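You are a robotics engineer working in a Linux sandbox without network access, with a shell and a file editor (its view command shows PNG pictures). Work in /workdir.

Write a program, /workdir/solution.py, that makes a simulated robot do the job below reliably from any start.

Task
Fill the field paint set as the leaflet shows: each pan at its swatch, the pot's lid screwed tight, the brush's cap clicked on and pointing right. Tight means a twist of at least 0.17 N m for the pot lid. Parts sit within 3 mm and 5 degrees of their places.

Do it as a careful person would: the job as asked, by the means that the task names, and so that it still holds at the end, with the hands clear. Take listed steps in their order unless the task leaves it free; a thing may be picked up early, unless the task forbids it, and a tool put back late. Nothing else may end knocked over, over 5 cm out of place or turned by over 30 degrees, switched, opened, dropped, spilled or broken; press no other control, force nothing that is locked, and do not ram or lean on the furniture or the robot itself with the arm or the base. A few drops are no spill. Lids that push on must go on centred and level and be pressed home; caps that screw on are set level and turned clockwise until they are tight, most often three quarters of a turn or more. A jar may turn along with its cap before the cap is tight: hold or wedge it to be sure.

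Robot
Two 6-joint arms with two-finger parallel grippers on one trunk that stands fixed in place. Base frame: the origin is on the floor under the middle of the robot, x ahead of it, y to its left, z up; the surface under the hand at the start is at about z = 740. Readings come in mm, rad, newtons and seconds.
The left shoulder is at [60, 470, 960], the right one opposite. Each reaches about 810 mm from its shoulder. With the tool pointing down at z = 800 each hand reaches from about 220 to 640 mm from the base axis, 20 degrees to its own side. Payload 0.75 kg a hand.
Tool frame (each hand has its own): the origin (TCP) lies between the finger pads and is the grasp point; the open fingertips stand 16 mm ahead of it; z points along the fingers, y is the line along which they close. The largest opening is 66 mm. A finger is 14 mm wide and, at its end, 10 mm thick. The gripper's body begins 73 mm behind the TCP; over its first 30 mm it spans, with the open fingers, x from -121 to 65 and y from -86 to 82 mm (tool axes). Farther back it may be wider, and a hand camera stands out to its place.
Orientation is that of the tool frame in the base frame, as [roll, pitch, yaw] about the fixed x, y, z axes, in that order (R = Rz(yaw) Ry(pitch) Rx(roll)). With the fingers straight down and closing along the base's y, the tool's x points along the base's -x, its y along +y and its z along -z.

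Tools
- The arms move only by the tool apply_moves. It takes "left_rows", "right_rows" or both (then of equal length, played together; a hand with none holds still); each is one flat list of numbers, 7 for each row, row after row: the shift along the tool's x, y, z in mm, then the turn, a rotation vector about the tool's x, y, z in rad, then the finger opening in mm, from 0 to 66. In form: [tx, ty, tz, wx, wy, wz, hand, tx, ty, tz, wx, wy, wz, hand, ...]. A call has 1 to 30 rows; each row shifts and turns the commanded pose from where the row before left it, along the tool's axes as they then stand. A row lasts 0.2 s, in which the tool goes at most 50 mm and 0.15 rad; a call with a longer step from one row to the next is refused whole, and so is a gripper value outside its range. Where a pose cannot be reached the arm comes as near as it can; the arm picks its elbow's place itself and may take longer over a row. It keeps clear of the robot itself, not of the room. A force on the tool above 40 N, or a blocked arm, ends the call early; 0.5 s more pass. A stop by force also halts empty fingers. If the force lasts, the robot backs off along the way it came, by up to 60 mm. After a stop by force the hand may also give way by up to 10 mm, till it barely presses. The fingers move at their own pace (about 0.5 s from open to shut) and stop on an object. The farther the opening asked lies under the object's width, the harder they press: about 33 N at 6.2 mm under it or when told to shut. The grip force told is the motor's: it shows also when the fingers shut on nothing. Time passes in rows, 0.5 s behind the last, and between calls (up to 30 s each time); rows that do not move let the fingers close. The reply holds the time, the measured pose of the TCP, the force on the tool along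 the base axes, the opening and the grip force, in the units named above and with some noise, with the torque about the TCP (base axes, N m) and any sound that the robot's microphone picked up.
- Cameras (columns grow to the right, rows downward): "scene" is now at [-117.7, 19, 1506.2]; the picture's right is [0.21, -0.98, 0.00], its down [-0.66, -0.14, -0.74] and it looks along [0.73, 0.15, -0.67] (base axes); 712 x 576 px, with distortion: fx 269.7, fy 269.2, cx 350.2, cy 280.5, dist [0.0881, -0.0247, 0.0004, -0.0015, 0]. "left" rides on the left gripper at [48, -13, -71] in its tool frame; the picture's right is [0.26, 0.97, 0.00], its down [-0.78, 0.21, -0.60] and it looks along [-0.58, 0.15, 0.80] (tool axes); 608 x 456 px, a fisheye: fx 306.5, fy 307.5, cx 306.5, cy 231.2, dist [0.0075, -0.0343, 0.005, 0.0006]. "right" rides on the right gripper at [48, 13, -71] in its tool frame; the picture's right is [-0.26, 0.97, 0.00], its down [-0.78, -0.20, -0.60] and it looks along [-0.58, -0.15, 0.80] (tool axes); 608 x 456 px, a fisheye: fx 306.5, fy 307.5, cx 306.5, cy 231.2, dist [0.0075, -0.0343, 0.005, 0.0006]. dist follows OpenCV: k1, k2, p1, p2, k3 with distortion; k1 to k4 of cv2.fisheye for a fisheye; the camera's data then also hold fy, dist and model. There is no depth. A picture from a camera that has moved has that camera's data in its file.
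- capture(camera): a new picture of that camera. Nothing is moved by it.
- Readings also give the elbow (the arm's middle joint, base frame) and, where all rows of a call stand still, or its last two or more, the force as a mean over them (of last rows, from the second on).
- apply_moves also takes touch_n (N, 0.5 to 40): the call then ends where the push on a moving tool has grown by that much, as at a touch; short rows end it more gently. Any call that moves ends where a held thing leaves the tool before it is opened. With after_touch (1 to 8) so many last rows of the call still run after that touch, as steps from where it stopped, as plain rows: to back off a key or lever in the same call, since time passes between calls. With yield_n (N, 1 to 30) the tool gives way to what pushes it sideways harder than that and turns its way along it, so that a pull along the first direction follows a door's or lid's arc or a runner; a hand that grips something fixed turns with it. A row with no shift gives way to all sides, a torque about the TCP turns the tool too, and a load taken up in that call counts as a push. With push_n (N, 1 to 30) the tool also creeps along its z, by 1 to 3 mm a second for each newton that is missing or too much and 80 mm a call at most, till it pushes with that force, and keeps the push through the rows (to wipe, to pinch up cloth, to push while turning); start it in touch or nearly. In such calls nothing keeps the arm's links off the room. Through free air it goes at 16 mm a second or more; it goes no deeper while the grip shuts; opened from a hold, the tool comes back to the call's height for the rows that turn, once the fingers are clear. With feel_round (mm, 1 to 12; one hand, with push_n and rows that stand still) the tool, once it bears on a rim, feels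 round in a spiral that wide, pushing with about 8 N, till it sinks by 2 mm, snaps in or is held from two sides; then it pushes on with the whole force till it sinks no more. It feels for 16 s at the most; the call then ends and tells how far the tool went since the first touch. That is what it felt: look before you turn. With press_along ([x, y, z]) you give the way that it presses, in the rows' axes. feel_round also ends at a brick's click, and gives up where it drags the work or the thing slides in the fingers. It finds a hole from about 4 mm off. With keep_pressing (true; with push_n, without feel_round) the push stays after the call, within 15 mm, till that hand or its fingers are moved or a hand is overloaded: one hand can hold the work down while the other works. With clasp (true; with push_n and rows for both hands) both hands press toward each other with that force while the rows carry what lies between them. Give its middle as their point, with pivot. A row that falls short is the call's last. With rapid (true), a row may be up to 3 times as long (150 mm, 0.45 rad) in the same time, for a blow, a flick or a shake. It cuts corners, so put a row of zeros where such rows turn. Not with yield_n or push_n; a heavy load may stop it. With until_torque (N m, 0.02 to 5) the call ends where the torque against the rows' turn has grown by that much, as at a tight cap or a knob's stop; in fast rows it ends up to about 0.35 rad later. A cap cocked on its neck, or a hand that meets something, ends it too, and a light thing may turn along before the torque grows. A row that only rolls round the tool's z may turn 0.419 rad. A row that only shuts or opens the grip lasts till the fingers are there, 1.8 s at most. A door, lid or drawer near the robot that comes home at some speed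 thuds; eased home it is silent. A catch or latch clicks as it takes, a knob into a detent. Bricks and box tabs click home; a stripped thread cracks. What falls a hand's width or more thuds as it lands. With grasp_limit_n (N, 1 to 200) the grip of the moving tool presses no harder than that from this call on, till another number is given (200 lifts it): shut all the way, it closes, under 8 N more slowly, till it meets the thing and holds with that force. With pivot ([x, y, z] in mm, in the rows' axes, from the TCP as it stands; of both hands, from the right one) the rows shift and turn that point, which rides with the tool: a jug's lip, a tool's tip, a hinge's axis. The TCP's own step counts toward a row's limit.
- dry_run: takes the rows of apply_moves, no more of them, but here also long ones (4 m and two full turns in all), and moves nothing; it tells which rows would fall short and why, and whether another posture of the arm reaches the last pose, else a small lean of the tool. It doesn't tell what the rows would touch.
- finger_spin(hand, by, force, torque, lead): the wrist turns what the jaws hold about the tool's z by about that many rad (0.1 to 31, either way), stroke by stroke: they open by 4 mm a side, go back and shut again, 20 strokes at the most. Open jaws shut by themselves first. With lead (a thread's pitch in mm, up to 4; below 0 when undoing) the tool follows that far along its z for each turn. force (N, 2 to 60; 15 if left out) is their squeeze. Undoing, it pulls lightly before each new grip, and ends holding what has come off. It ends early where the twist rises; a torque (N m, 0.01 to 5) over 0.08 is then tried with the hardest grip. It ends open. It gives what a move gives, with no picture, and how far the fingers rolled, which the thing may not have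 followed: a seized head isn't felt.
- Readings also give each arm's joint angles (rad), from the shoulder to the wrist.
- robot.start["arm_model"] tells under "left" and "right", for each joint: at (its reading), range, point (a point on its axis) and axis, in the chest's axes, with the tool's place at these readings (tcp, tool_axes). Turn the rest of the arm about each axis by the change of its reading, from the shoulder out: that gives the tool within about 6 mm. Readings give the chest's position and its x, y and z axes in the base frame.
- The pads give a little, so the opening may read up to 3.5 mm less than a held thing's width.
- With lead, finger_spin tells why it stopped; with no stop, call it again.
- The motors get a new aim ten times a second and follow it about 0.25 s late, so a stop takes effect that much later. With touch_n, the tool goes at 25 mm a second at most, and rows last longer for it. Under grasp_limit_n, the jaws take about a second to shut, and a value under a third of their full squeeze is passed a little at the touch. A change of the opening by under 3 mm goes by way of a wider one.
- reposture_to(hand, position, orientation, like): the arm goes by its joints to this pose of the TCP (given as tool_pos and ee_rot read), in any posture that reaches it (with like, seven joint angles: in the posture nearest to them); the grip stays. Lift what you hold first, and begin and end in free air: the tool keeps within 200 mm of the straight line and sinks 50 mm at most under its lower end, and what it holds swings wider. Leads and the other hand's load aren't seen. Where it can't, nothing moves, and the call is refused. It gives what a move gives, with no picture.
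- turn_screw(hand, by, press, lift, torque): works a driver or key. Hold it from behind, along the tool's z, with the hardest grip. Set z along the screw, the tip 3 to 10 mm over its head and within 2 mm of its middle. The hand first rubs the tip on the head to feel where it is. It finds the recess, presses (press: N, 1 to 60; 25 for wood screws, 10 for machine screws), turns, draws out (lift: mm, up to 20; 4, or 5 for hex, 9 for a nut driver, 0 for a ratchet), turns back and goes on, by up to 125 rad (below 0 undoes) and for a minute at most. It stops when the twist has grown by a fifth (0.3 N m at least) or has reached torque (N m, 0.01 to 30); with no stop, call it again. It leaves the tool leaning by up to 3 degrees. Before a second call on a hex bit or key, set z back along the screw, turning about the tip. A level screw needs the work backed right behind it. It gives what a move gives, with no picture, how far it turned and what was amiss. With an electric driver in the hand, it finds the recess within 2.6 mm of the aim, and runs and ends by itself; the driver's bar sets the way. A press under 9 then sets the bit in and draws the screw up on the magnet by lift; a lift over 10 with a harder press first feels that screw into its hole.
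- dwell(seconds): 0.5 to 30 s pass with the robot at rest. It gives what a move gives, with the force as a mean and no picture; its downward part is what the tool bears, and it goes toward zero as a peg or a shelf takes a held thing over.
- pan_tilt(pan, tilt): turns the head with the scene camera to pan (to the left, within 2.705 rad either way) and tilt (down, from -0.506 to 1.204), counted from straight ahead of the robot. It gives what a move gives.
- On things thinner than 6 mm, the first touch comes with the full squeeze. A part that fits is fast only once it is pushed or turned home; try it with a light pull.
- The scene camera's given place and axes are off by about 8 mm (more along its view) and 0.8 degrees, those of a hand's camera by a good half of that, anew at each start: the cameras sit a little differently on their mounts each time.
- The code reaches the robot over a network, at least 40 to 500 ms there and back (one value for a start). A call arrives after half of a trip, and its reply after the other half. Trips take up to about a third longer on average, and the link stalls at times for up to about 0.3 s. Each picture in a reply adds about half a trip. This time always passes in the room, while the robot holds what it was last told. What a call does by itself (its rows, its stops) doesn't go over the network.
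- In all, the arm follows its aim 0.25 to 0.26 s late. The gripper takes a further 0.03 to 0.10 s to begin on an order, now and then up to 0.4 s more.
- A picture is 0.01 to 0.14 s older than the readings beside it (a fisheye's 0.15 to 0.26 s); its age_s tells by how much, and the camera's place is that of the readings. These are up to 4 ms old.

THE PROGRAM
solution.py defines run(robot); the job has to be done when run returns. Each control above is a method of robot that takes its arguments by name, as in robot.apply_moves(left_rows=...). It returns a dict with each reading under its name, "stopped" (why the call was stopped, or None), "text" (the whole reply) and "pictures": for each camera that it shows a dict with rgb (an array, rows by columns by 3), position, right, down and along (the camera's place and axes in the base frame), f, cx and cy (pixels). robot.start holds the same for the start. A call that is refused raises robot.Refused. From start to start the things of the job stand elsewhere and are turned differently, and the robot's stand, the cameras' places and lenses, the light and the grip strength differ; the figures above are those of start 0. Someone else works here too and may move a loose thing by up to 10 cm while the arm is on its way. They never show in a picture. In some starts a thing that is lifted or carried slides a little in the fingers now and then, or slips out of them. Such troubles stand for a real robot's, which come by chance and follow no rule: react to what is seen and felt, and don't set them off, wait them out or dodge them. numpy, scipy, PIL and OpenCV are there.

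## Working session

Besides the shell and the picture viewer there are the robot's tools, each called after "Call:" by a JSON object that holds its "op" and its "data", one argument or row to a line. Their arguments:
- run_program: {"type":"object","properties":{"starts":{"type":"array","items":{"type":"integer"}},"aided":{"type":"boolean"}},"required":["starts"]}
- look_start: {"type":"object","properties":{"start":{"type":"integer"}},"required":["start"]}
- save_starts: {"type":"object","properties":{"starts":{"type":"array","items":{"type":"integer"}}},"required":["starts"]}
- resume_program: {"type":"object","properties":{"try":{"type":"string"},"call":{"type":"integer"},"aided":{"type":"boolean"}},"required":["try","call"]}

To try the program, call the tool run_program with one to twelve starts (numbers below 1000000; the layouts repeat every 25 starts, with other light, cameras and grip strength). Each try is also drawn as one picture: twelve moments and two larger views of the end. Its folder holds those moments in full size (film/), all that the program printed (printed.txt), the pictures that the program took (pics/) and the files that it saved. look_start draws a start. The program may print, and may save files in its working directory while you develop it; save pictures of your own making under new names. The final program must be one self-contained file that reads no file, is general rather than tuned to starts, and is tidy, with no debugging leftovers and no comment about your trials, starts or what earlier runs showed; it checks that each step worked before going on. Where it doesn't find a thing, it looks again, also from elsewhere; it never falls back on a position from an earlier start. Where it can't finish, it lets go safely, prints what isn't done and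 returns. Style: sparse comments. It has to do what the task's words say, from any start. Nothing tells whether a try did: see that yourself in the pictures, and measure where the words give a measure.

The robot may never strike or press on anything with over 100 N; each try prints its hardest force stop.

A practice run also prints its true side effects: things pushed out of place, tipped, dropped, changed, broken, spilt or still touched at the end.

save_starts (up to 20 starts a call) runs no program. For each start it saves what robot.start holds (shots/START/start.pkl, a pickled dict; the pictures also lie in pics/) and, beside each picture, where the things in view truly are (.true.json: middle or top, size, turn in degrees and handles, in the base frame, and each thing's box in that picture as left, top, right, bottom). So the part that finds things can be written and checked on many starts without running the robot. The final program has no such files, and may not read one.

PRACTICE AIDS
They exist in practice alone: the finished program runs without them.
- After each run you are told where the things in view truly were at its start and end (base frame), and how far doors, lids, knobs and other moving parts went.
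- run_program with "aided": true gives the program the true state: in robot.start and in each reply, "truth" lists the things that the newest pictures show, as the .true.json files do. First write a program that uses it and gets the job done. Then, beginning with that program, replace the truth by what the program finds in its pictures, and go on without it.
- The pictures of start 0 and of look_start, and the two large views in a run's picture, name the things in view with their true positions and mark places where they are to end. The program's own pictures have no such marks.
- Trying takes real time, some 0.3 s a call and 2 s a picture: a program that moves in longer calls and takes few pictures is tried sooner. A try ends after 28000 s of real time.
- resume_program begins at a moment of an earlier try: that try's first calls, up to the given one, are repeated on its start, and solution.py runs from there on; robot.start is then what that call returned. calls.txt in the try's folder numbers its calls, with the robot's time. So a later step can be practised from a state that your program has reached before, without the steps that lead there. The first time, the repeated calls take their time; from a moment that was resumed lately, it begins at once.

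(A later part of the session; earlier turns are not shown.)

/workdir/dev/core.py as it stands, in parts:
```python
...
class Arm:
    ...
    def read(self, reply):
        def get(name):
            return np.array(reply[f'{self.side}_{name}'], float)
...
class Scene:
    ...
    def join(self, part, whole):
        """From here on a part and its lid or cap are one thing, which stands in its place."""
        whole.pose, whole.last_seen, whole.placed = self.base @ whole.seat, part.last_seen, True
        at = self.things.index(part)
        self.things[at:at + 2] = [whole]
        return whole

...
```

Call:
{"op": "run_program", "data": {
  "starts": [8,4,0,3,13,16,18,24],
  "aided": true
}}

```text
start 8: the program ran to its end; ended at 1225 s after 497 calls; force stops 0; side effects: none; picture: runs/025_start8/film.png
truly, at the start (base frame, mm): paint set base middle [340.0, -60.0, 760.0], turned -90.0 degrees; yellow full pan middle [535.0, -34.0, 757.0], turned -81.0 degrees; orange full pan middle [470.0, -112.0, 757.0], turned -81.0 degrees; red full pan middle [564.0, 18.0, 757.0], turned 141.0 degrees; pink full pan middle [501.0, -156.0, 757.0], turned -65.0 degrees; purple full pan middle [456.0, -53.0, 757.0], turned -25.0 degrees; blue full pan middle [535.0, -219.0, 757.0], turned 91.0 degrees; teal full pan middle [457.0, 51.0, 757.0], turned -41.0 degrees; green full pan middle [551.0, -80.0, 757.0], turned -34.0 degrees; brown full pan middle [470.0, -8.0, 757.0], turned -86.0 degrees; mixing plate middle [434.0, 242.0, 753.0], turned -170.0 degrees; grey eraser middle [369.0, -349.0, 755.0], turned 45.0 degrees; water pot middle [282.0, -253.0, 771.0], turned -8.0 degrees; pocket brush middle [328.0, 99.0, 765.0], turned -90.0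 degrees; pot lid middle [441.0, -278.0, 757.0], turned 2.0 degrees; brush cap middle [322.0, 164.0, 765.0], turned -90.0 degrees
truly, at the end (base frame, mm): paint set base middle [345.0, -49.0, 760.0], turned -88.0 degrees; yellow full pan middle [375.0, 44.0, 770.0], turned -87.0 degrees; orange full pan middle [376.0, 21.0, 770.0], turned -88.0 degrees; red full pan middle [377.0, -2.0, 770.0], turned 92.0 degrees; pink full pan middle [378.0, -25.0, 770.0], turned -88.0 degrees; purple full pan middle [379.0, -48.0, 770.0], turned 92.0 degrees; blue full pan middle [380.0, -71.0, 770.0], turned 92.0 degrees; teal full pan middle [381.0, -94.0, 770.0], turned -88.0 degrees; green full pan middle [382.0, -117.0, 770.0], turned -88.0 degrees; brown full pan middle [383.0, -140.0, 770.0], turned -87.0 degrees; mixing plate middle [315.0, 7.0, 771.0], turned 93.0 degrees; grey eraser middle [318.0, -67.0, 771.0], turned 92.0 degrees; water pot middle [320.0, -126.0, 784.0], turned -119.0 degrees; pocket brush middle [275.0, -90.0, 770.0], turned -177.0 degrees; pot lid middle [320.0, -126.0, 800.0], turned 76.0 degrees; brush cap middle [277.0, -129.0, 770.0], turned -177.0 degrees
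The paint set is filled.

start 4: the program ran to its end; ended at 1351 s after 534 calls; force stops 0; side effects: none; picture: runs/025_start4/film.png
truly, at the start (base frame, mm): paint set base middle [349.0, -88.0, 760.0], turned 94.0 degrees; yellow full pan middle [573.0, -9.0, 757.0], turned -79.0 degrees; orange full pan middle [511.0, -89.0, 757.0], turned -79.0 degrees; red full pan middle [556.0, 91.0, 757.0], turned 83.0 degrees; pink full pan middle [517.0, -213.0, 757.0], turned -70.0 degrees; purple full pan middle [509.0, -37.0, 757.0], turned -102.0 degrees; blue full pan middle [533.0, -144.0, 757.0], turned -72.0 degrees; teal full pan middle [459.0, 98.0, 757.0], turned 79.0 degrees; green full pan middle [575.0, -61.0, 757.0], turned -84.0 degrees; brown full pan middle [508.0, 14.0, 757.0], turned -84.0 degrees; mixing plate middle [417.0, 259.0, 755.0], turned 145.0 degrees; grey eraser middle [575.0, 45.0, 758.0], turned -163.0 degrees; water pot middle [350.0, -279.0, 771.0], turned -38.0 degrees; pocket brush middle [362.0, 117.0, 765.0], turned -88.0 degrees; pot lid middle [451.0, -240.0, 757.0], turned -88.0 degrees; brush cap middle [354.0, 182.0, 765.0], turned -88.0 degrees
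truly, at the end (base frame, mm): paint set base middle [349.0, -101.0, 760.0], turned 95.0 degrees; yellow full pan middle [324.0, -196.0, 770.0], turned 95.0 degrees; orange full pan middle [322.0, -173.0, 770.0], turned 95.0 degrees; red full pan middle [320.0, -150.0, 770.0], turned 95.0 degrees; pink full pan middle [318.0, -127.0, 770.0], turned -85.0 degrees; purple full pan middle [315.0, -104.0, 770.0], turned 95.0 degrees; blue full pan middle [313.0, -81.0, 770.0], turned 95.0 degrees; teal full pan middle [311.0, -59.0, 770.0], turned 95.0 degrees; green full pan middle [309.0, -36.0, 770.0], turned 95.0 degrees; brown full pan middle [307.0, -13.0, 770.0], turned -85.0 degrees; mixing plate middle [383.0, -156.0, 771.0], turned -85.0 degrees; grey eraser middle [376.0, -82.0, 771.0], turned -85.0 degrees; water pot middle [370.0, -23.0, 784.0], turned -142.0 degrees; pocket brush middle [417.0, -58.0, 770.0], turned 5.0 degrees; pot lid middle [370.0, -23.0, 800.0], turned -11.0 degrees; brush cap middle [413.0, -18.0, 770.0], turned 5.0 degrees
ck (most recent call last):
  File "solution.py", line 2151, in run
    f(Spy(robot))
    ~^^^^^^^^^^^^
  File "solution.py", line 2071, in run
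    job.fill()
    ~~~~~~~~^^
  File "solution.py", line 2024, in fill
    if self.place(scene.brush) and scene.cap in scene.things and self.place(scene.cap):
       ~~~~~~~~~~^^^^^^^^^^^^^
  File "solution.py", line 2013, in place
    self.recover()
    ~~~~~~~~~~~~^^
  File "solution.py", line 2217, in recover
    if n[0]>8: raise RuntimeError('too many troubles')
               ^^^^^^^^^^^^^^^^^^^^^^^^^^^^^^^^^^^^^^^
RuntimeError: too many troubles

start 0: the program ran to its end; ended at 1518 s after 609 calls; force stops 0; side effects: none; picture: runs/025_start0/film.png
truly, at the start (base frame, mm): paint set base middle [390.0, 81.0, 760.0], turned -94.0 degrees; yellow full pan middle [587.0, 93.0, 757.0], turned -85.0 degrees; orange full pan middle [525.0, -21.0, 757.0], turned 112.0 degrees; red full pan middle [590.0, 145.0, 757.0], turned -108.0 degrees; pink full pan middle [502.0, -98.0, 757.0], turned -4.0 degrees; purple full pan middle [531.0, 30.0, 757.0], turned -77.0 degrees; blue full pan middle [574.0, -99.0, 757.0], turned 111.0 degrees; teal full pan middle [551.0, 202.0, 757.0], turned -117.0 degrees; green full pan middle [597.0, 5.0, 757.0], turned -91.0 degrees; brown full pan middle [524.0, 123.0, 757.0], turned -90.0 degrees; mixing plate middle [375.0, 401.0, 753.0], turned 130.0 degrees; grey eraser middle [576.0, -49.0, 758.0], turned -95.0 degrees; water pot middle [373.0, -153.0, 771.0], turned 171.0 degrees; pocket brush middle [390.0, 241.0, 765.0], turned -94.0 degrees; pot lid middle [457.0, -166.0, 757.0], turned 62.0 degrees; brush cap middle [389.0, 306.0, 765.0], turned -94.0 degrees
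truly, at the end (base frame, mm): paint set base middle [384.0, 88.0, 760.0], turned -94.0 degrees; yellow full pan middle [424.0, 177.0, 770.0], turned -94.0 degrees; orange full pan middle [422.0, 154.0, 770.0], turned -94.0 degrees; red full pan middle [421.0, 131.0, 770.0], turned 86.0 degrees; pink full pan middle [419.0, 108.0, 770.0], turned -94.0 degrees; purple full pan middle [417.0, 86.0, 770.0], turned 86.0 degrees; blue full pan middle [416.0, 63.0, 770.0], turned -94.0 degrees; teal full pan middle [414.0, 40.0, 770.0], turned -94.0 degrees; green full pan middle [413.0, 17.0, 770.0], turned -94.0 degrees; brown full pan middle [411.0, -6.0, 770.0], turned 86.0 degrees; mixing plate middle [359.0, 148.0, 771.0], turned 86.0 degrees; grey eraser middle [355.0, 73.0, 771.0], turned -94.0 degrees; water pot middle [352.0, 14.0, 784.0], turned 9.0 degrees; pocket brush middle [310.0, 55.0, 770.0], turned 176.0 degrees; pot lid middle [352.0, 14.0, 800.0], turned 70.0 degrees; brush cap middle [308.0, 16.0, 770.0], turned 176.0 degrees
The paint set is filled.

start 3: the program ran to its end; ended at 1096 s after 474 calls; force stops 0; side effects: none; picture: runs/025_start3/film.png
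truly, at the start (base frame, mm): paint set base middle [384.0, -23.0, 760.0], turned -92.0 degrees; yellow full pan middle [579.0, 32.0, 757.0], turned -21.0 degrees; orange full pan middle [508.0, -126.0, 757.0], turned 1.0 degrees; red full pan middle [577.0, 94.0, 757.0], turned 132.0 degrees; pink full pan middle [550.0, -160.0, 757.0], turned -24.0 degrees; purple full pan middle [515.0, -51.0, 757.0], turned -167.0 degrees; blue full pan middle [576.0, -109.0, 757.0], turned -106.0 degrees; teal full pan middle [495.0, 115.0, 757.0], turned 179.0 degrees; green full pan middle [578.0, -57.0, 757.0], turned -88.0 degrees; brown full pan middle [531.0, 12.0, 757.0], turned 119.0 degrees; mixing plate middle [484.0, 262.0, 756.0], turned 34.0 degrees; grey eraser middle [538.0, -306.0, 758.0], turned -22.0 degrees; water pot middle [317.0, -202.0, 771.0], turned -8.0 degrees; pocket brush middle [379.0, 137.0, 765.0], turned -92.0 degrees; pot lid middle [385.0, -192.0, 757.0], turned -2.0 degrees; brush cap middle [375.0, 202.0, 765.0], turned -92.0 degrees
truly, at the end (base frame, mm): paint set base middle [383.0, -16.0, 760.0], turned -91.0 degrees; yellow full pan middle [419.0, 76.0, 770.0], turned -91.0 degrees; orange full pan middle [419.0, 52.0, 770.0], turned 88.0 degrees; red full pan middle [418.0, 29.0, 770.0], turned 89.0 degrees; pink full pan middle [417.0, 6.0, 770.0], turned 89.0 degrees; purple full pan middle [417.0, -17.0, 770.0], turned -92.0 degrees; blue full pan middle [417.0, -40.0, 770.0], turned -91.0 degrees; teal full pan middle [416.0, -62.0, 770.0], turned 89.0 degrees; green full pan middle [416.0, -85.0, 770.0], turned -91.0 degrees; brown full pan middle [415.0, -108.0, 770.0], turned 89.0 degrees; mixing plate middle [356.0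, 43.0, 771.0], turned -92.0 degrees; grey eraser middle [354.0, -32.0, 771.0], turned 89.0 degrees; water pot middle [353.0, -91.0, 784.0], turned -99.0 degrees; pocket brush middle [312.0, -51.0, 770.0], turned 179.0 degrees; pot lid middle [353.0, -91.0, 800.0], turned 87.0 degrees; brush cap middle [311.0, -91.0, 770.0], turned 179.0 degrees
The paint set is filled.

start 13: the program ran to its end; ended at 1308 s after 472 calls; force stops 0; side effects: none; picture: runs/025_start13/film.png
truly, at the start (base frame, mm): paint set base middle [340.0, -60.0, 760.0], turned -90.0 degrees; yellow full pan middle [519.0, -36.0, 757.0], turned -75.0 degrees; orange full pan middle [470.0, -112.0, 757.0], turned -81.0 degrees; red full pan middle [545.0, 16.0, 757.0], turned -24.0 degrees; pink full pan middle [470.0, -164.0, 757.0], turned -86.0 degrees; purple full pan middle [470.0, -60.0, 757.0], turned -104.0 degrees; blue full pan middle [499.0, -213.0, 757.0], turned 56.0 degrees; teal full pan middle [470.0, 44.0, 757.0], turned -81.0 degrees; green full pan middle [535.0, -86.0, 757.0], turned -86.0 degrees; brown full pan middle [470.0, -8.0, 757.0], turned -86.0 degrees; mixing plate middle [411.0, 168.0, 758.0], turned -45.0 degrees; grey eraser middle [521.0, -361.0, 747.0], turned 172.0 degrees; water pot middle [347.0, -272.0, 771.0], turned 81.0 degrees; pocket brush middle [328.0, 99.0, 765.0], turned -90.0 degrees; pot lid middle [455.0, -286.0, 757.0], turned -106.0 degrees; brush cap middle [322.0, 164.0, 765.0], turned -90.0 degrees
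truly, at the end (base frame, mm): paint set base middle [343.0, -55.0, 760.0], turned -88.0 degrees; yellow full pan middle [374.0, 38.0, 770.0], turned -88.0 degrees; orange full pan middle [374.0, 15.0, 770.0], turned -88.0 degrees; red full pan middle [375.0, -8.0, 770.0], turned -88.0 degrees; pink full pan middle [376.0, -31.0, 770.0], turned -88.0 degrees; purple full pan middle [377.0, -54.0, 770.0], turned -88.0 degrees; blue full pan middle [378.0, -77.0, 770.0], turned 92.0 degrees; teal full pan middle [378.0, -100.0, 770.0], turned -88.0 degrees; green full pan middle [380.0, -123.0, 770.0], turned -88.0 degrees; brown full pan middle [380.0, -146.0, 770.0], turned -88.0 degrees; mixing plate middle [313.0, 2.0, 771.0], turned -88.0 degrees; grey eraser middle [316.0, -73.0, 771.0], turned 92.0 degrees; water pot middle [318.0, -132.0, 784.0], turned -90.0 degrees; pocket brush middle [274.0, -95.0, 770.0], turned -178.0 degrees; pot lid middle [318.0, -132.0, 800.0], turned -94.0 degrees; brush cap middle [276.0, -134.0, 770.0], turned -178.0 degrees
The paint set is filled.

start 16: the program ran to its end; ended at 1152 s after 488 calls; force stops 0; side effects: none; picture: runs/025_start16/film.png
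truly, at the start (base frame, mm): paint set base middle [390.0, -10.0, 760.0], turned -90.0 degrees; yellow full pan middle [585.0, 16.0, 757.0], turned -81.0 degrees; orange full pan middle [514.0, -91.0, 757.0], turned -160.0 degrees; red full pan middle [585.0, 68.0, 757.0], turned -104.0 degrees; pink full pan middle [550.0, -144.0, 757.0], turned -165.0 degrees; purple full pan middle [520.0, -10.0, 757.0], turned -104.0 degrees; blue full pan middle [593.0, -194.0, 757.0], turned -22.0 degrees; teal full pan middle [506.0, 78.0, 757.0], turned -91.0 degrees; green full pan middle [572.0, -77.0, 757.0], turned -152.0 degrees; brown full pan middle [520.0, 42.0, 757.0], turned -86.0 degrees; mixing plate middle [452.0, 261.0, 758.0], turned 110.0 degrees; grey eraser middle [282.0, -223.0, 755.0], turned 107.0 degrees; water pot middle [347.0, -252.0, 771.0], turned 85.0 degrees; pocket brush middle [378.0, 149.0, 765.0], turned -90.0 degrees; pot lid middle [461.0, -259.0, 757.0], turned 118.0 degrees; brush cap middle [372.0, 214.0, 765.0], turned -90.0 degrees
truly, at the end (base frame, mm): paint set base middle [391.0, -6.0, 760.0], turned -88.0 degrees; yellow full pan middle [422.0, 87.0, 770.0], turned -88.0 degrees; orange full pan middle [422.0, 64.0, 770.0], turned -88.0 degrees; red full pan middle [421.0, 41.0, 773.0], turned 92.0 degrees; pink full pan middle [424.0, 18.0, 770.0], turned -88.0 degrees; purple full pan middle [424.0, -5.0, 770.0], turned -88.0 degrees; blue full pan middle [425.0, -28.0, 770.0], turned 92.0 degrees; teal full pan middle [426.0, -51.0, 770.0], turned 92.0 degrees; green full pan middle [427.0, -74.0, 770.0], turned -87.0 degrees; brown full pan middle [428.0, -97.0, 770.0], turned -88.0 degrees; mixing plate middle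 [360.0, 51.0, 771.0], turned 92.0 degrees; grey eraser middle [363.0, -24.0, 771.0], turned 92.0 degrees; water pot middle [365.0, -82.0, 784.0], turned -40.0 degrees; pocket brush middle [321.0, -47.0, 770.0], turned -178.0 degrees; pot lid middle [365.0, -82.0, 800.0], turned 176.0 degrees; brush cap middle [372.0, 214.0, 765.0], turned -90.0 degrees
ck (most recent call last):
  File "solution.py", line 2151, in run
    f(Spy(robot))
    ~^^^^^^^^^^^^
  File "solution.py", line 2071, in run
    job.fill()
    ~~~~~~~~^^
  File "solution.py", line 2024, in fill
    if self.place(scene.brush) and scene.cap in scene.things and self.place(scene.cap):
       ~~~~~~~~~~^^^^^^^^^^^^^
  File "solution.py", line 2013, in place
    self.recover()
    ~~~~~~~~~~~~^^
  File "solution.py", line 2217, in recover
    if n[0]>8: raise RuntimeError('too many troubles')
               ^^^^^^^^^^^^^^^^^^^^^^^^^^^^^^^^^^^^^^^
RuntimeError: too many troubles

start 18: the program ran to its end; ended at 1327 s after 510 calls; force stops 0; side effects: none; picture: runs/025_start18/film.png
truly, at the start (base frame, mm): paint set base middle [391.0, -15.0, 760.0], turned -93.0 degrees; yellow full pan middle [587.0, 2.0, 757.0], turned -84.0 degrees; orange full pan middle [528.0, -131.0, 757.0], turned -43.0 degrees; red full pan middle [604.0, 85.0, 757.0], turned -66.0 degrees; pink full pan middle [514.0, -185.0, 757.0], turned -15.0 degrees; purple full pan middle [539.0, -27.0, 757.0], turned -98.0 degrees; blue full pan middle [576.0, -172.0, 757.0], turned -97.0 degrees; teal full pan middle [538.0, 107.0, 757.0], turned -74.0 degrees; green full pan middle [601.0, -108.0, 757.0], turned -136.0 degrees; brown full pan middle [523.0, 31.0, 757.0], turned -89.0 degrees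; mixing plate middle [560.0, 282.0, 754.0], turned -54.0 degrees; grey eraser middle [600.0, -227.0, 758.0], turned 174.0 degrees; water pot middle [363.0, -236.0, 771.0], turned 64.0 degrees; pocket brush middle [386.0, 145.0, 765.0], turned -93.0 degrees; pot lid middle [464.0, -232.0, 757.0], turned 0.0 degrees; brush cap middle [384.0, 210.0, 765.0], turned -93.0 degrees
truly, at the end (base frame, mm): paint set base middle [390.0, -4.0, 760.0], turned -93.0 degrees; yellow full pan middle [428.0, 85.0, 770.0], turned -93.0 degrees; orange full pan middle [427.0, 63.0, 770.0], turned 87.0 degrees; red full pan middle [426.0, 40.0, 770.0], turned -93.0 degrees; pink full pan middle [425.0, 16.0, 770.0], turned 87.0 degrees; purple full pan middle [424.0, -6.0, 770.0], turned -93.0 degrees; blue full pan middle [423.0, -29.0, 770.0], turned -93.0 degrees; teal full pan middle [421.0, -52.0, 770.0], turned -93.0 degrees; green full pan middle [420.0, -75.0, 770.0], turned -93.0 degrees; brown full pan middle [419.0, -98.0, 770.0], turned -93.0 degrees; mixing plate middle [365.0, 54.0, 771.0], turned -93.0 degrees; grey eraser middle [360.0, -19.0, 771.0], turned -93.0 degrees; water pot middle [358.0, -79.0, 784.0], turned -60.0 degrees; pocket brush middle [317.0, -38.0, 770.0], turned 177.0 degrees; pot lid middle [358.0, -79.0, 800.0], turned 83.0 degrees; brush cap middle [315.0, -78.0, 770.0], turned 177.0 degrees
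The paint set is filled.

start 24: the program ran to its end; ended at 1374 s after 611 calls; force stops 0; side effects: none; picture: runs/025_start24/film.png
truly, at the start (base frame, mm): paint set base middle [390.0, 40.0, 760.0], turned -90.0 degrees; yellow full pan middle [585.0, 66.0, 757.0], turned -81.0 degrees; orange full pan middle [529.0, -18.0, 757.0], turned 130.0 degrees; red full pan middle [585.0, 118.0, 757.0], turned -104.0 degrees; pink full pan middle [510.0, -123.0, 757.0], turned -87.0 degrees; purple full pan middle [542.0, 38.0, 757.0], turned 11.0 degrees; blue full pan middle [571.0, -69.0, 757.0], turned -38.0 degrees; teal full pan middle [520.0, 144.0, 757.0], turned -81.0 degrees; green full pan middle [585.0, 14.0, 757.0], turned -86.0 degrees; brown full pan middle [520.0, 92.0, 757.0], turned -86.0 degrees; mixing plate middle [530.0, 223.0, 758.0], turned 116.0 degrees; grey eraser middle [607.0, -160.0, 758.0], turned -14.0 degrees; water pot middle [354.0, -186.0, 771.0], turned -156.0 degrees; pocket brush middle [378.0, 199.0, 765.0], turned -90.0 degrees; pot lid middle [481.0, -192.0, 757.0], turned -176.0 degrees; brush cap middle [372.0, 264.0, 765.0], turned -90.0 degrees
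truly, at the end (base frame, mm): paint set base middle [382.0, -4.0, 760.0], turned -89.0 degrees; yellow full pan middle [414.0, 88.0, 770.0], turned 91.0 degrees; orange full pan middle [415.0, 65.0, 770.0], turned 91.0 degrees; red full pan middle [415.0, 42.0, 770.0], turned 91.0 degrees; pink full pan middle [415.0, 19.0, 770.0], turned -89.0 degrees; purple full pan middle [416.0, -4.0, 770.0], turned -89.0 degrees; blue full pan middle [416.0, -27.0, 770.0], turned -89.0 degrees; teal full pan middle [417.0, -50.0, 770.0], turned -89.0 degrees; green full pan middle [417.0, -73.0, 770.0], turned 91.0 degrees; brown full pan middle [418.0, -95.0, 770.0], turned -89.0 degrees; mixing plate middle [354.0, 53.0, 771.0], turned 91.0 degrees; grey eraser middle [354.0, -21.0, 771.0], turned 91.0 degrees; water pot middle [355.0, -81.0, 784.0], turned 82.0 degrees; pocket brush middle [312.0, -43.0, 770.0], turned -179.0 degrees; pot lid middle [355.0, -81.0, 800.0], turned -117.0 degrees; brush cap middle [313.0, -82.0, 770.0], turned -179.0 degrees
The paint set is filled.
```

```bash
cd /workdir/dev; cat > s1.py <<'E'
import sys,glob,re,collections
for d in sorted(glob.glob(f'/workdir/runs/{sys.argv[1]}_*')):
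    L=open(d+'/log.txt').read().split('\n');print('##',d.split('/')[-1])
    goes=collections.Counter(l.split('== ')[1].replace(' pan','') for l in L if '== ' in l);downs=collections.Counter(l.split('set down ')[1].split(' [')[0].replace(' pan','') for l in L if 'set down' in l)
    print('  extra',{k:v-downs[k]-{'pot':2,'lid':2,'cap':2}.get(k,1) for k,v in goes.items() if v-downs[k]>{'pot':2,'lid':2,'cap':2}.get(k,1)},'downs',{k:v for k,v in downs.items() if v>1},'seeks',[l.split()[0]+' '+l.split('seek ')[1] for l in L if ' seek ' in l])
    T=collections.defaultdict(list)
    for l in L:
        if re.search('TROUBLE|STOPPED|REFUSED|recover ',l) and 'torque grew' not in l: T[re.sub(r'\[.*\]','[]',l[10:].strip())[:120]].append(l.split()[0])
    for k,v in T.items(): print('  ',','.join(v),k)
    print('  wring',' '.join(l.split('wring ')[1].split()[0] for l in L if 'wring' in l),'| snap at',[re.search(r'push (\S+)',l).group(1)+' '+re.findall(r'\[[^\]]*\]',l)[2] for l in L if ' push ' in l and 'snap' in l])
E
python s1.py 025
```

```text
## 025_start0
  extra {'red': 1, 'mixing plate': 1} downs {} seeks ['346 mixing plate', '393 mixing plate']
   393 TROUBLE the mixing plate was not found
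  wring 0.20 0.35 0.22 | snap at ['-7 [17.66 -4.   13.33]']
## 025_start13
  extra {} downs {} seeks ['225 eraser']
  wring 0.23 0.27 0.35 | snap at ['-5 [10.23 -1.81 -1.04]']
## 025_start16
  extra {'red': 6, 'teal': 1, 'brown': 1, 'brush': 3} downs {} seeks []
   144,146,146,146,146,146 TROUBLE no way was found to bring the red pan to its place
   486,488,488 TROUBLE no way was found to bring the brush to its place
  wring 0.19 0.32 0.35 | snap at []
## 025_start18
  extra {'cap': 1} downs {} seeks []
   476 TROUBLE the cap was not seen in the groove
  wring 0.16 0.27 0.57 | snap at ['-9 [ 9.86 -0.83 -2.14]']
## 025_start24
  extra {'red': 1, 'purple': 1, 'brush': 1, 'cap': 1} downs {} seeks []
   572 TROUBLE the cap was not seen in the groove
  wring 0.25 0.31 0.30 | snap at ['-9 [10.6   0.23 -2.01]']
## 025_start3
  extra {'cap': 1} downs {} seeks []
  wring 0.25 0.33 0.19 | snap at ['-9 [ 9.68  0.62 -1.81]']
## 025_start4
  extra {'brush': 9} downs {} seeks []
   528,530,530,530,530,530,530,530,534 TROUBLE no way was found to bring the brush to its place
  wring 0.21 0.25 0.28 | snap at ['-11 [14.14  4.08  6.58]']
## 025_start8
  extra {'eraser': 1} downs {} seeks []
  wring 0.11 0.23 0.36 | snap at ['-9 [11.16  1.42 -2.37]']
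```

```bash
cd /workdir/runs; f(){ awk -v a=$2 -v b=$3 '$1>=a && $1<=b' $1/log.txt | grep -v "    aim" | cut -c1-150 | sed 's/\.0,/,/g; s/\.0\]/]/g'; echo; }; f 025_start16 108 146 | tail -32; f 025_start16 455 488 | tail -36 | grep -v "plan\|at grip\|width"; f 025_start4 512 531 | grep -v "pan \|== brush" | head -24
```

```text
126  603s     at grip [-1.31  0.22 -0.88] 0.68 [1.4 0.2 2.3]
127  606s     width 28.60 30.00
129  612s     held [-0.62  0.14 -0.44] [ 0.72 -4.61  0.19] 0.95 1.00 129
131  621s     held [-0.1   0.13 -0.06] [-0.01  0.03  0.09] 0.98 1.00 131
131  622s     base [396.47 -11.74 769.05] -90.19 0.29 0.97 428
133  627s     dip [4.8  3.61 4.39] [0.2 0.7 0.6] 8.61
134  631s     dip [ 0.64 -0.94  2.44] [ 4.6 -6.7 -0.7] 6.64
135  635s     dip [ 0.26 -0.75  2.45] [ 0.3 -1.2  8.5] 6.61
136  640s     dip [ 0.04 -0.39  2.42] [-0.8 -1.1 11.4] 6.55
140  649s     base [396.36 -11.69 768.61] -90.23 0.25 0.99 531
140  649s   sits red pan [ 0.8  -1.2   0.16] [-0.2   0.17  2.14] 0.75 1.00 140
140  649s == red pan
140  649s   plan red pan left 5.65 lean 8.00 skew 0.00 None
142  655s     base [396.03 -11.75 768.94] -90.26 0.19 0.95 537
142  655s     spot red pan [426.85  33.01 770.79] -91.63 10.76 1.00 1.00
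142  660s   plan red pan left 63.89 lean 31.00 skew 0.44 [501.52 122.64]
144  672s     base [397.23 -10.65 769.68] -90.16 0.34 0.81 358
144  672s     spot red pan [429.29  37.66 769.16] -97.62 0.28 0.63 1.00
144  672s   TROUBLE no way was found to bring the red pan to its place
146  676s == red pan
146  677s   TROUBLE no way was found to bring the red pan to its place
146  677s == red pan
146  677s   TROUBLE no way was found to bring the red pan to its place
146  677s == red pan
146  677s   TROUBLE no way was found to bring the red pan to its place
146  677s == red pan
146  678s   TROUBLE no way was found to bring the red pan to its place
146  678s == red pan
146  678s   TROUBLE no way was found to bring the red pan to its place
146  678s == pink pan
146  678s   plan pink pan right 5.37 lean 24.00 skew 0.00 None

459 1698s     held [0.21 0.   0.08] [0.01 0.14 0.02] 0.88 0.80 459
459 1698s     base [396.15  -7.87 768.42] -89.62 0.58 0.87 305
461 1706s     dip [1.18 1.83 1.47] [1.  1.2 3.3] 28.44
462 1710s     dip [1.3  1.27 1.15] [-0.8  1.4  9.4] 28.03
463 1714s     dip [ 0.69 -0.63  1.02] [-0.8  2.6  7.6] 27.84
464 1718s     dip [ 0.56 -0.8   0.89] [-0.4  4.5 10.9] 27.69
468 1728s     base [396.37  -8.09 768.27] -89.59 0.61 0.81 404
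468 1729s   sits pot [-0.84  1.07 -0.02] [-0.22  0.04 -0.38] 0.95 1.00 468
468 1729s == brush
471 1740s     spot brush [364.78 147.41 764.39] -0.72 0.10 0.96 1.00
476 1753s     held [-0.26  0.03 -0.19] [-0.01 -0.11 -0.07] 0.91 0.56 476
478 1763s     held [-0.01  0.09 -0.04] [-0.01  0.07 -0.04] 0.86 0.56 478
478 1764s     base [396.57  -8.34 768.91] -88.99 0.37 0.83 317
480 1773s     lay [ 17.6  -71.24   5.89] [-0.11  0.15  0.18]
484 1786s     base [398.03  -9.42 768.66] -88.47 0.38 0.82 333
484 1786s   sits brush [ 1.11 -0.68  2.3 ] [0.13 3.9  0.04] 0.83 1.00 484
484 1786s == brush
486 1794s     base [397.96  -9.17 768.82] -88.48 0.35 0.81 370
486 1795s     spot brush [326.99 -27.39 769.46] -88.97 0.43 0.83 1.00
486 1795s   TROUBLE no way was found to bring the brush to its place
488 1799s == brush
488 1800s   TROUBLE no way was found to bring the brush to its place
488 1800s == brush
488 1801s   TROUBLE no way was found to bring the brush to its place
488 1801s Traceback (most recent call last):
488 1801s end

512 2003s     push -5 [ 1.34 -1.57 -1.06] [0.87 0.07] [13.18  5.95  4.86] base [349, -101, 760] y95 t0 | brush [416, -58, 770] y5 t90 | ca
513 2013s     push -7 [ 1.14 -1.79 -0.9 ] [1.82 0.7 ] [17.51  6.12  4.57] base [349, -101, 760] y95 t0 | brush [417, -58, 770] y5 t90 | ca
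514 2024s     push -9 [ 1.01 -2.38 -1.02] [2.89 1.24] [15.27  4.38  3.18] base [349, -101, 760] y95 t0 | brush [417, -58, 770] y5 t90 | ca
515 2035s     push -11 [ 0.49 -2.85 -0.93] [4.32 1.85] [14.14  4.08  6.58] base [349, -101, 760] y95 t0 | brush [416, -58, 770] y5 t90 | c
520 2070s     base [ 355.7  -106.64  768.96] 94.22 0.49 0.99 561
520 2072s   sits eraser [-0.05 -0.38  0.19] [-1.   -0.26 -0.06] 0.72 0.63 520
520 2072s   sits mixing plate [ 0.02 -0.2   0.02] [-0.39 -0.16  0.02] 0.94 0.82 520
522 2081s     base [ 356.66 -106.66  768.98] 94.26 0.34 0.95 494
522 2081s   sits pot [ 0.51 -0.69  1.3 ] [-1.11  0.13 -0.14] 0.81 0.82 522
524 2090s     base [ 356.41 -106.31  769.28] 94.20 0.20 0.96 425
524 2091s   sits brush [0.4  1.04 2.38] [-0.09  1.87 -0.69] 0.84 1.00 524
526 2098s     base [ 356.3  -106.21  769.43] 94.43 0.39 0.92 140
526 2098s   sits brush [-0.44  0.92  2.25] [-0.14  3.53 -1.41] 0.93 0.65 526
528 2104s     base [ 356.35 -106.4   769.1 ] 94.23 0.10 0.96 487
528 2104s   sits brush [0.92 0.79 2.27] [-0.2   3.24 -0.96] 0.95 0.79 528
528 2104s   TROUBLE no way was found to bring the brush to its place
530 2107s   TROUBLE no way was found to bring the brush to its place
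530 2107s   TROUBLE no way was found to bring the brush to its place
530 2108s   TROUBLE no way was found to bring the brush to its place
530 2108s   TROUBLE no way was found to bring the brush to its place
530 2108s   TROUBLE no way was found to bring the brush to its place
530 2108s   TROUBLE no way was found to bring the brush to its place
530 2108s   TROUBLE no way was found to bring the brush to its place
```

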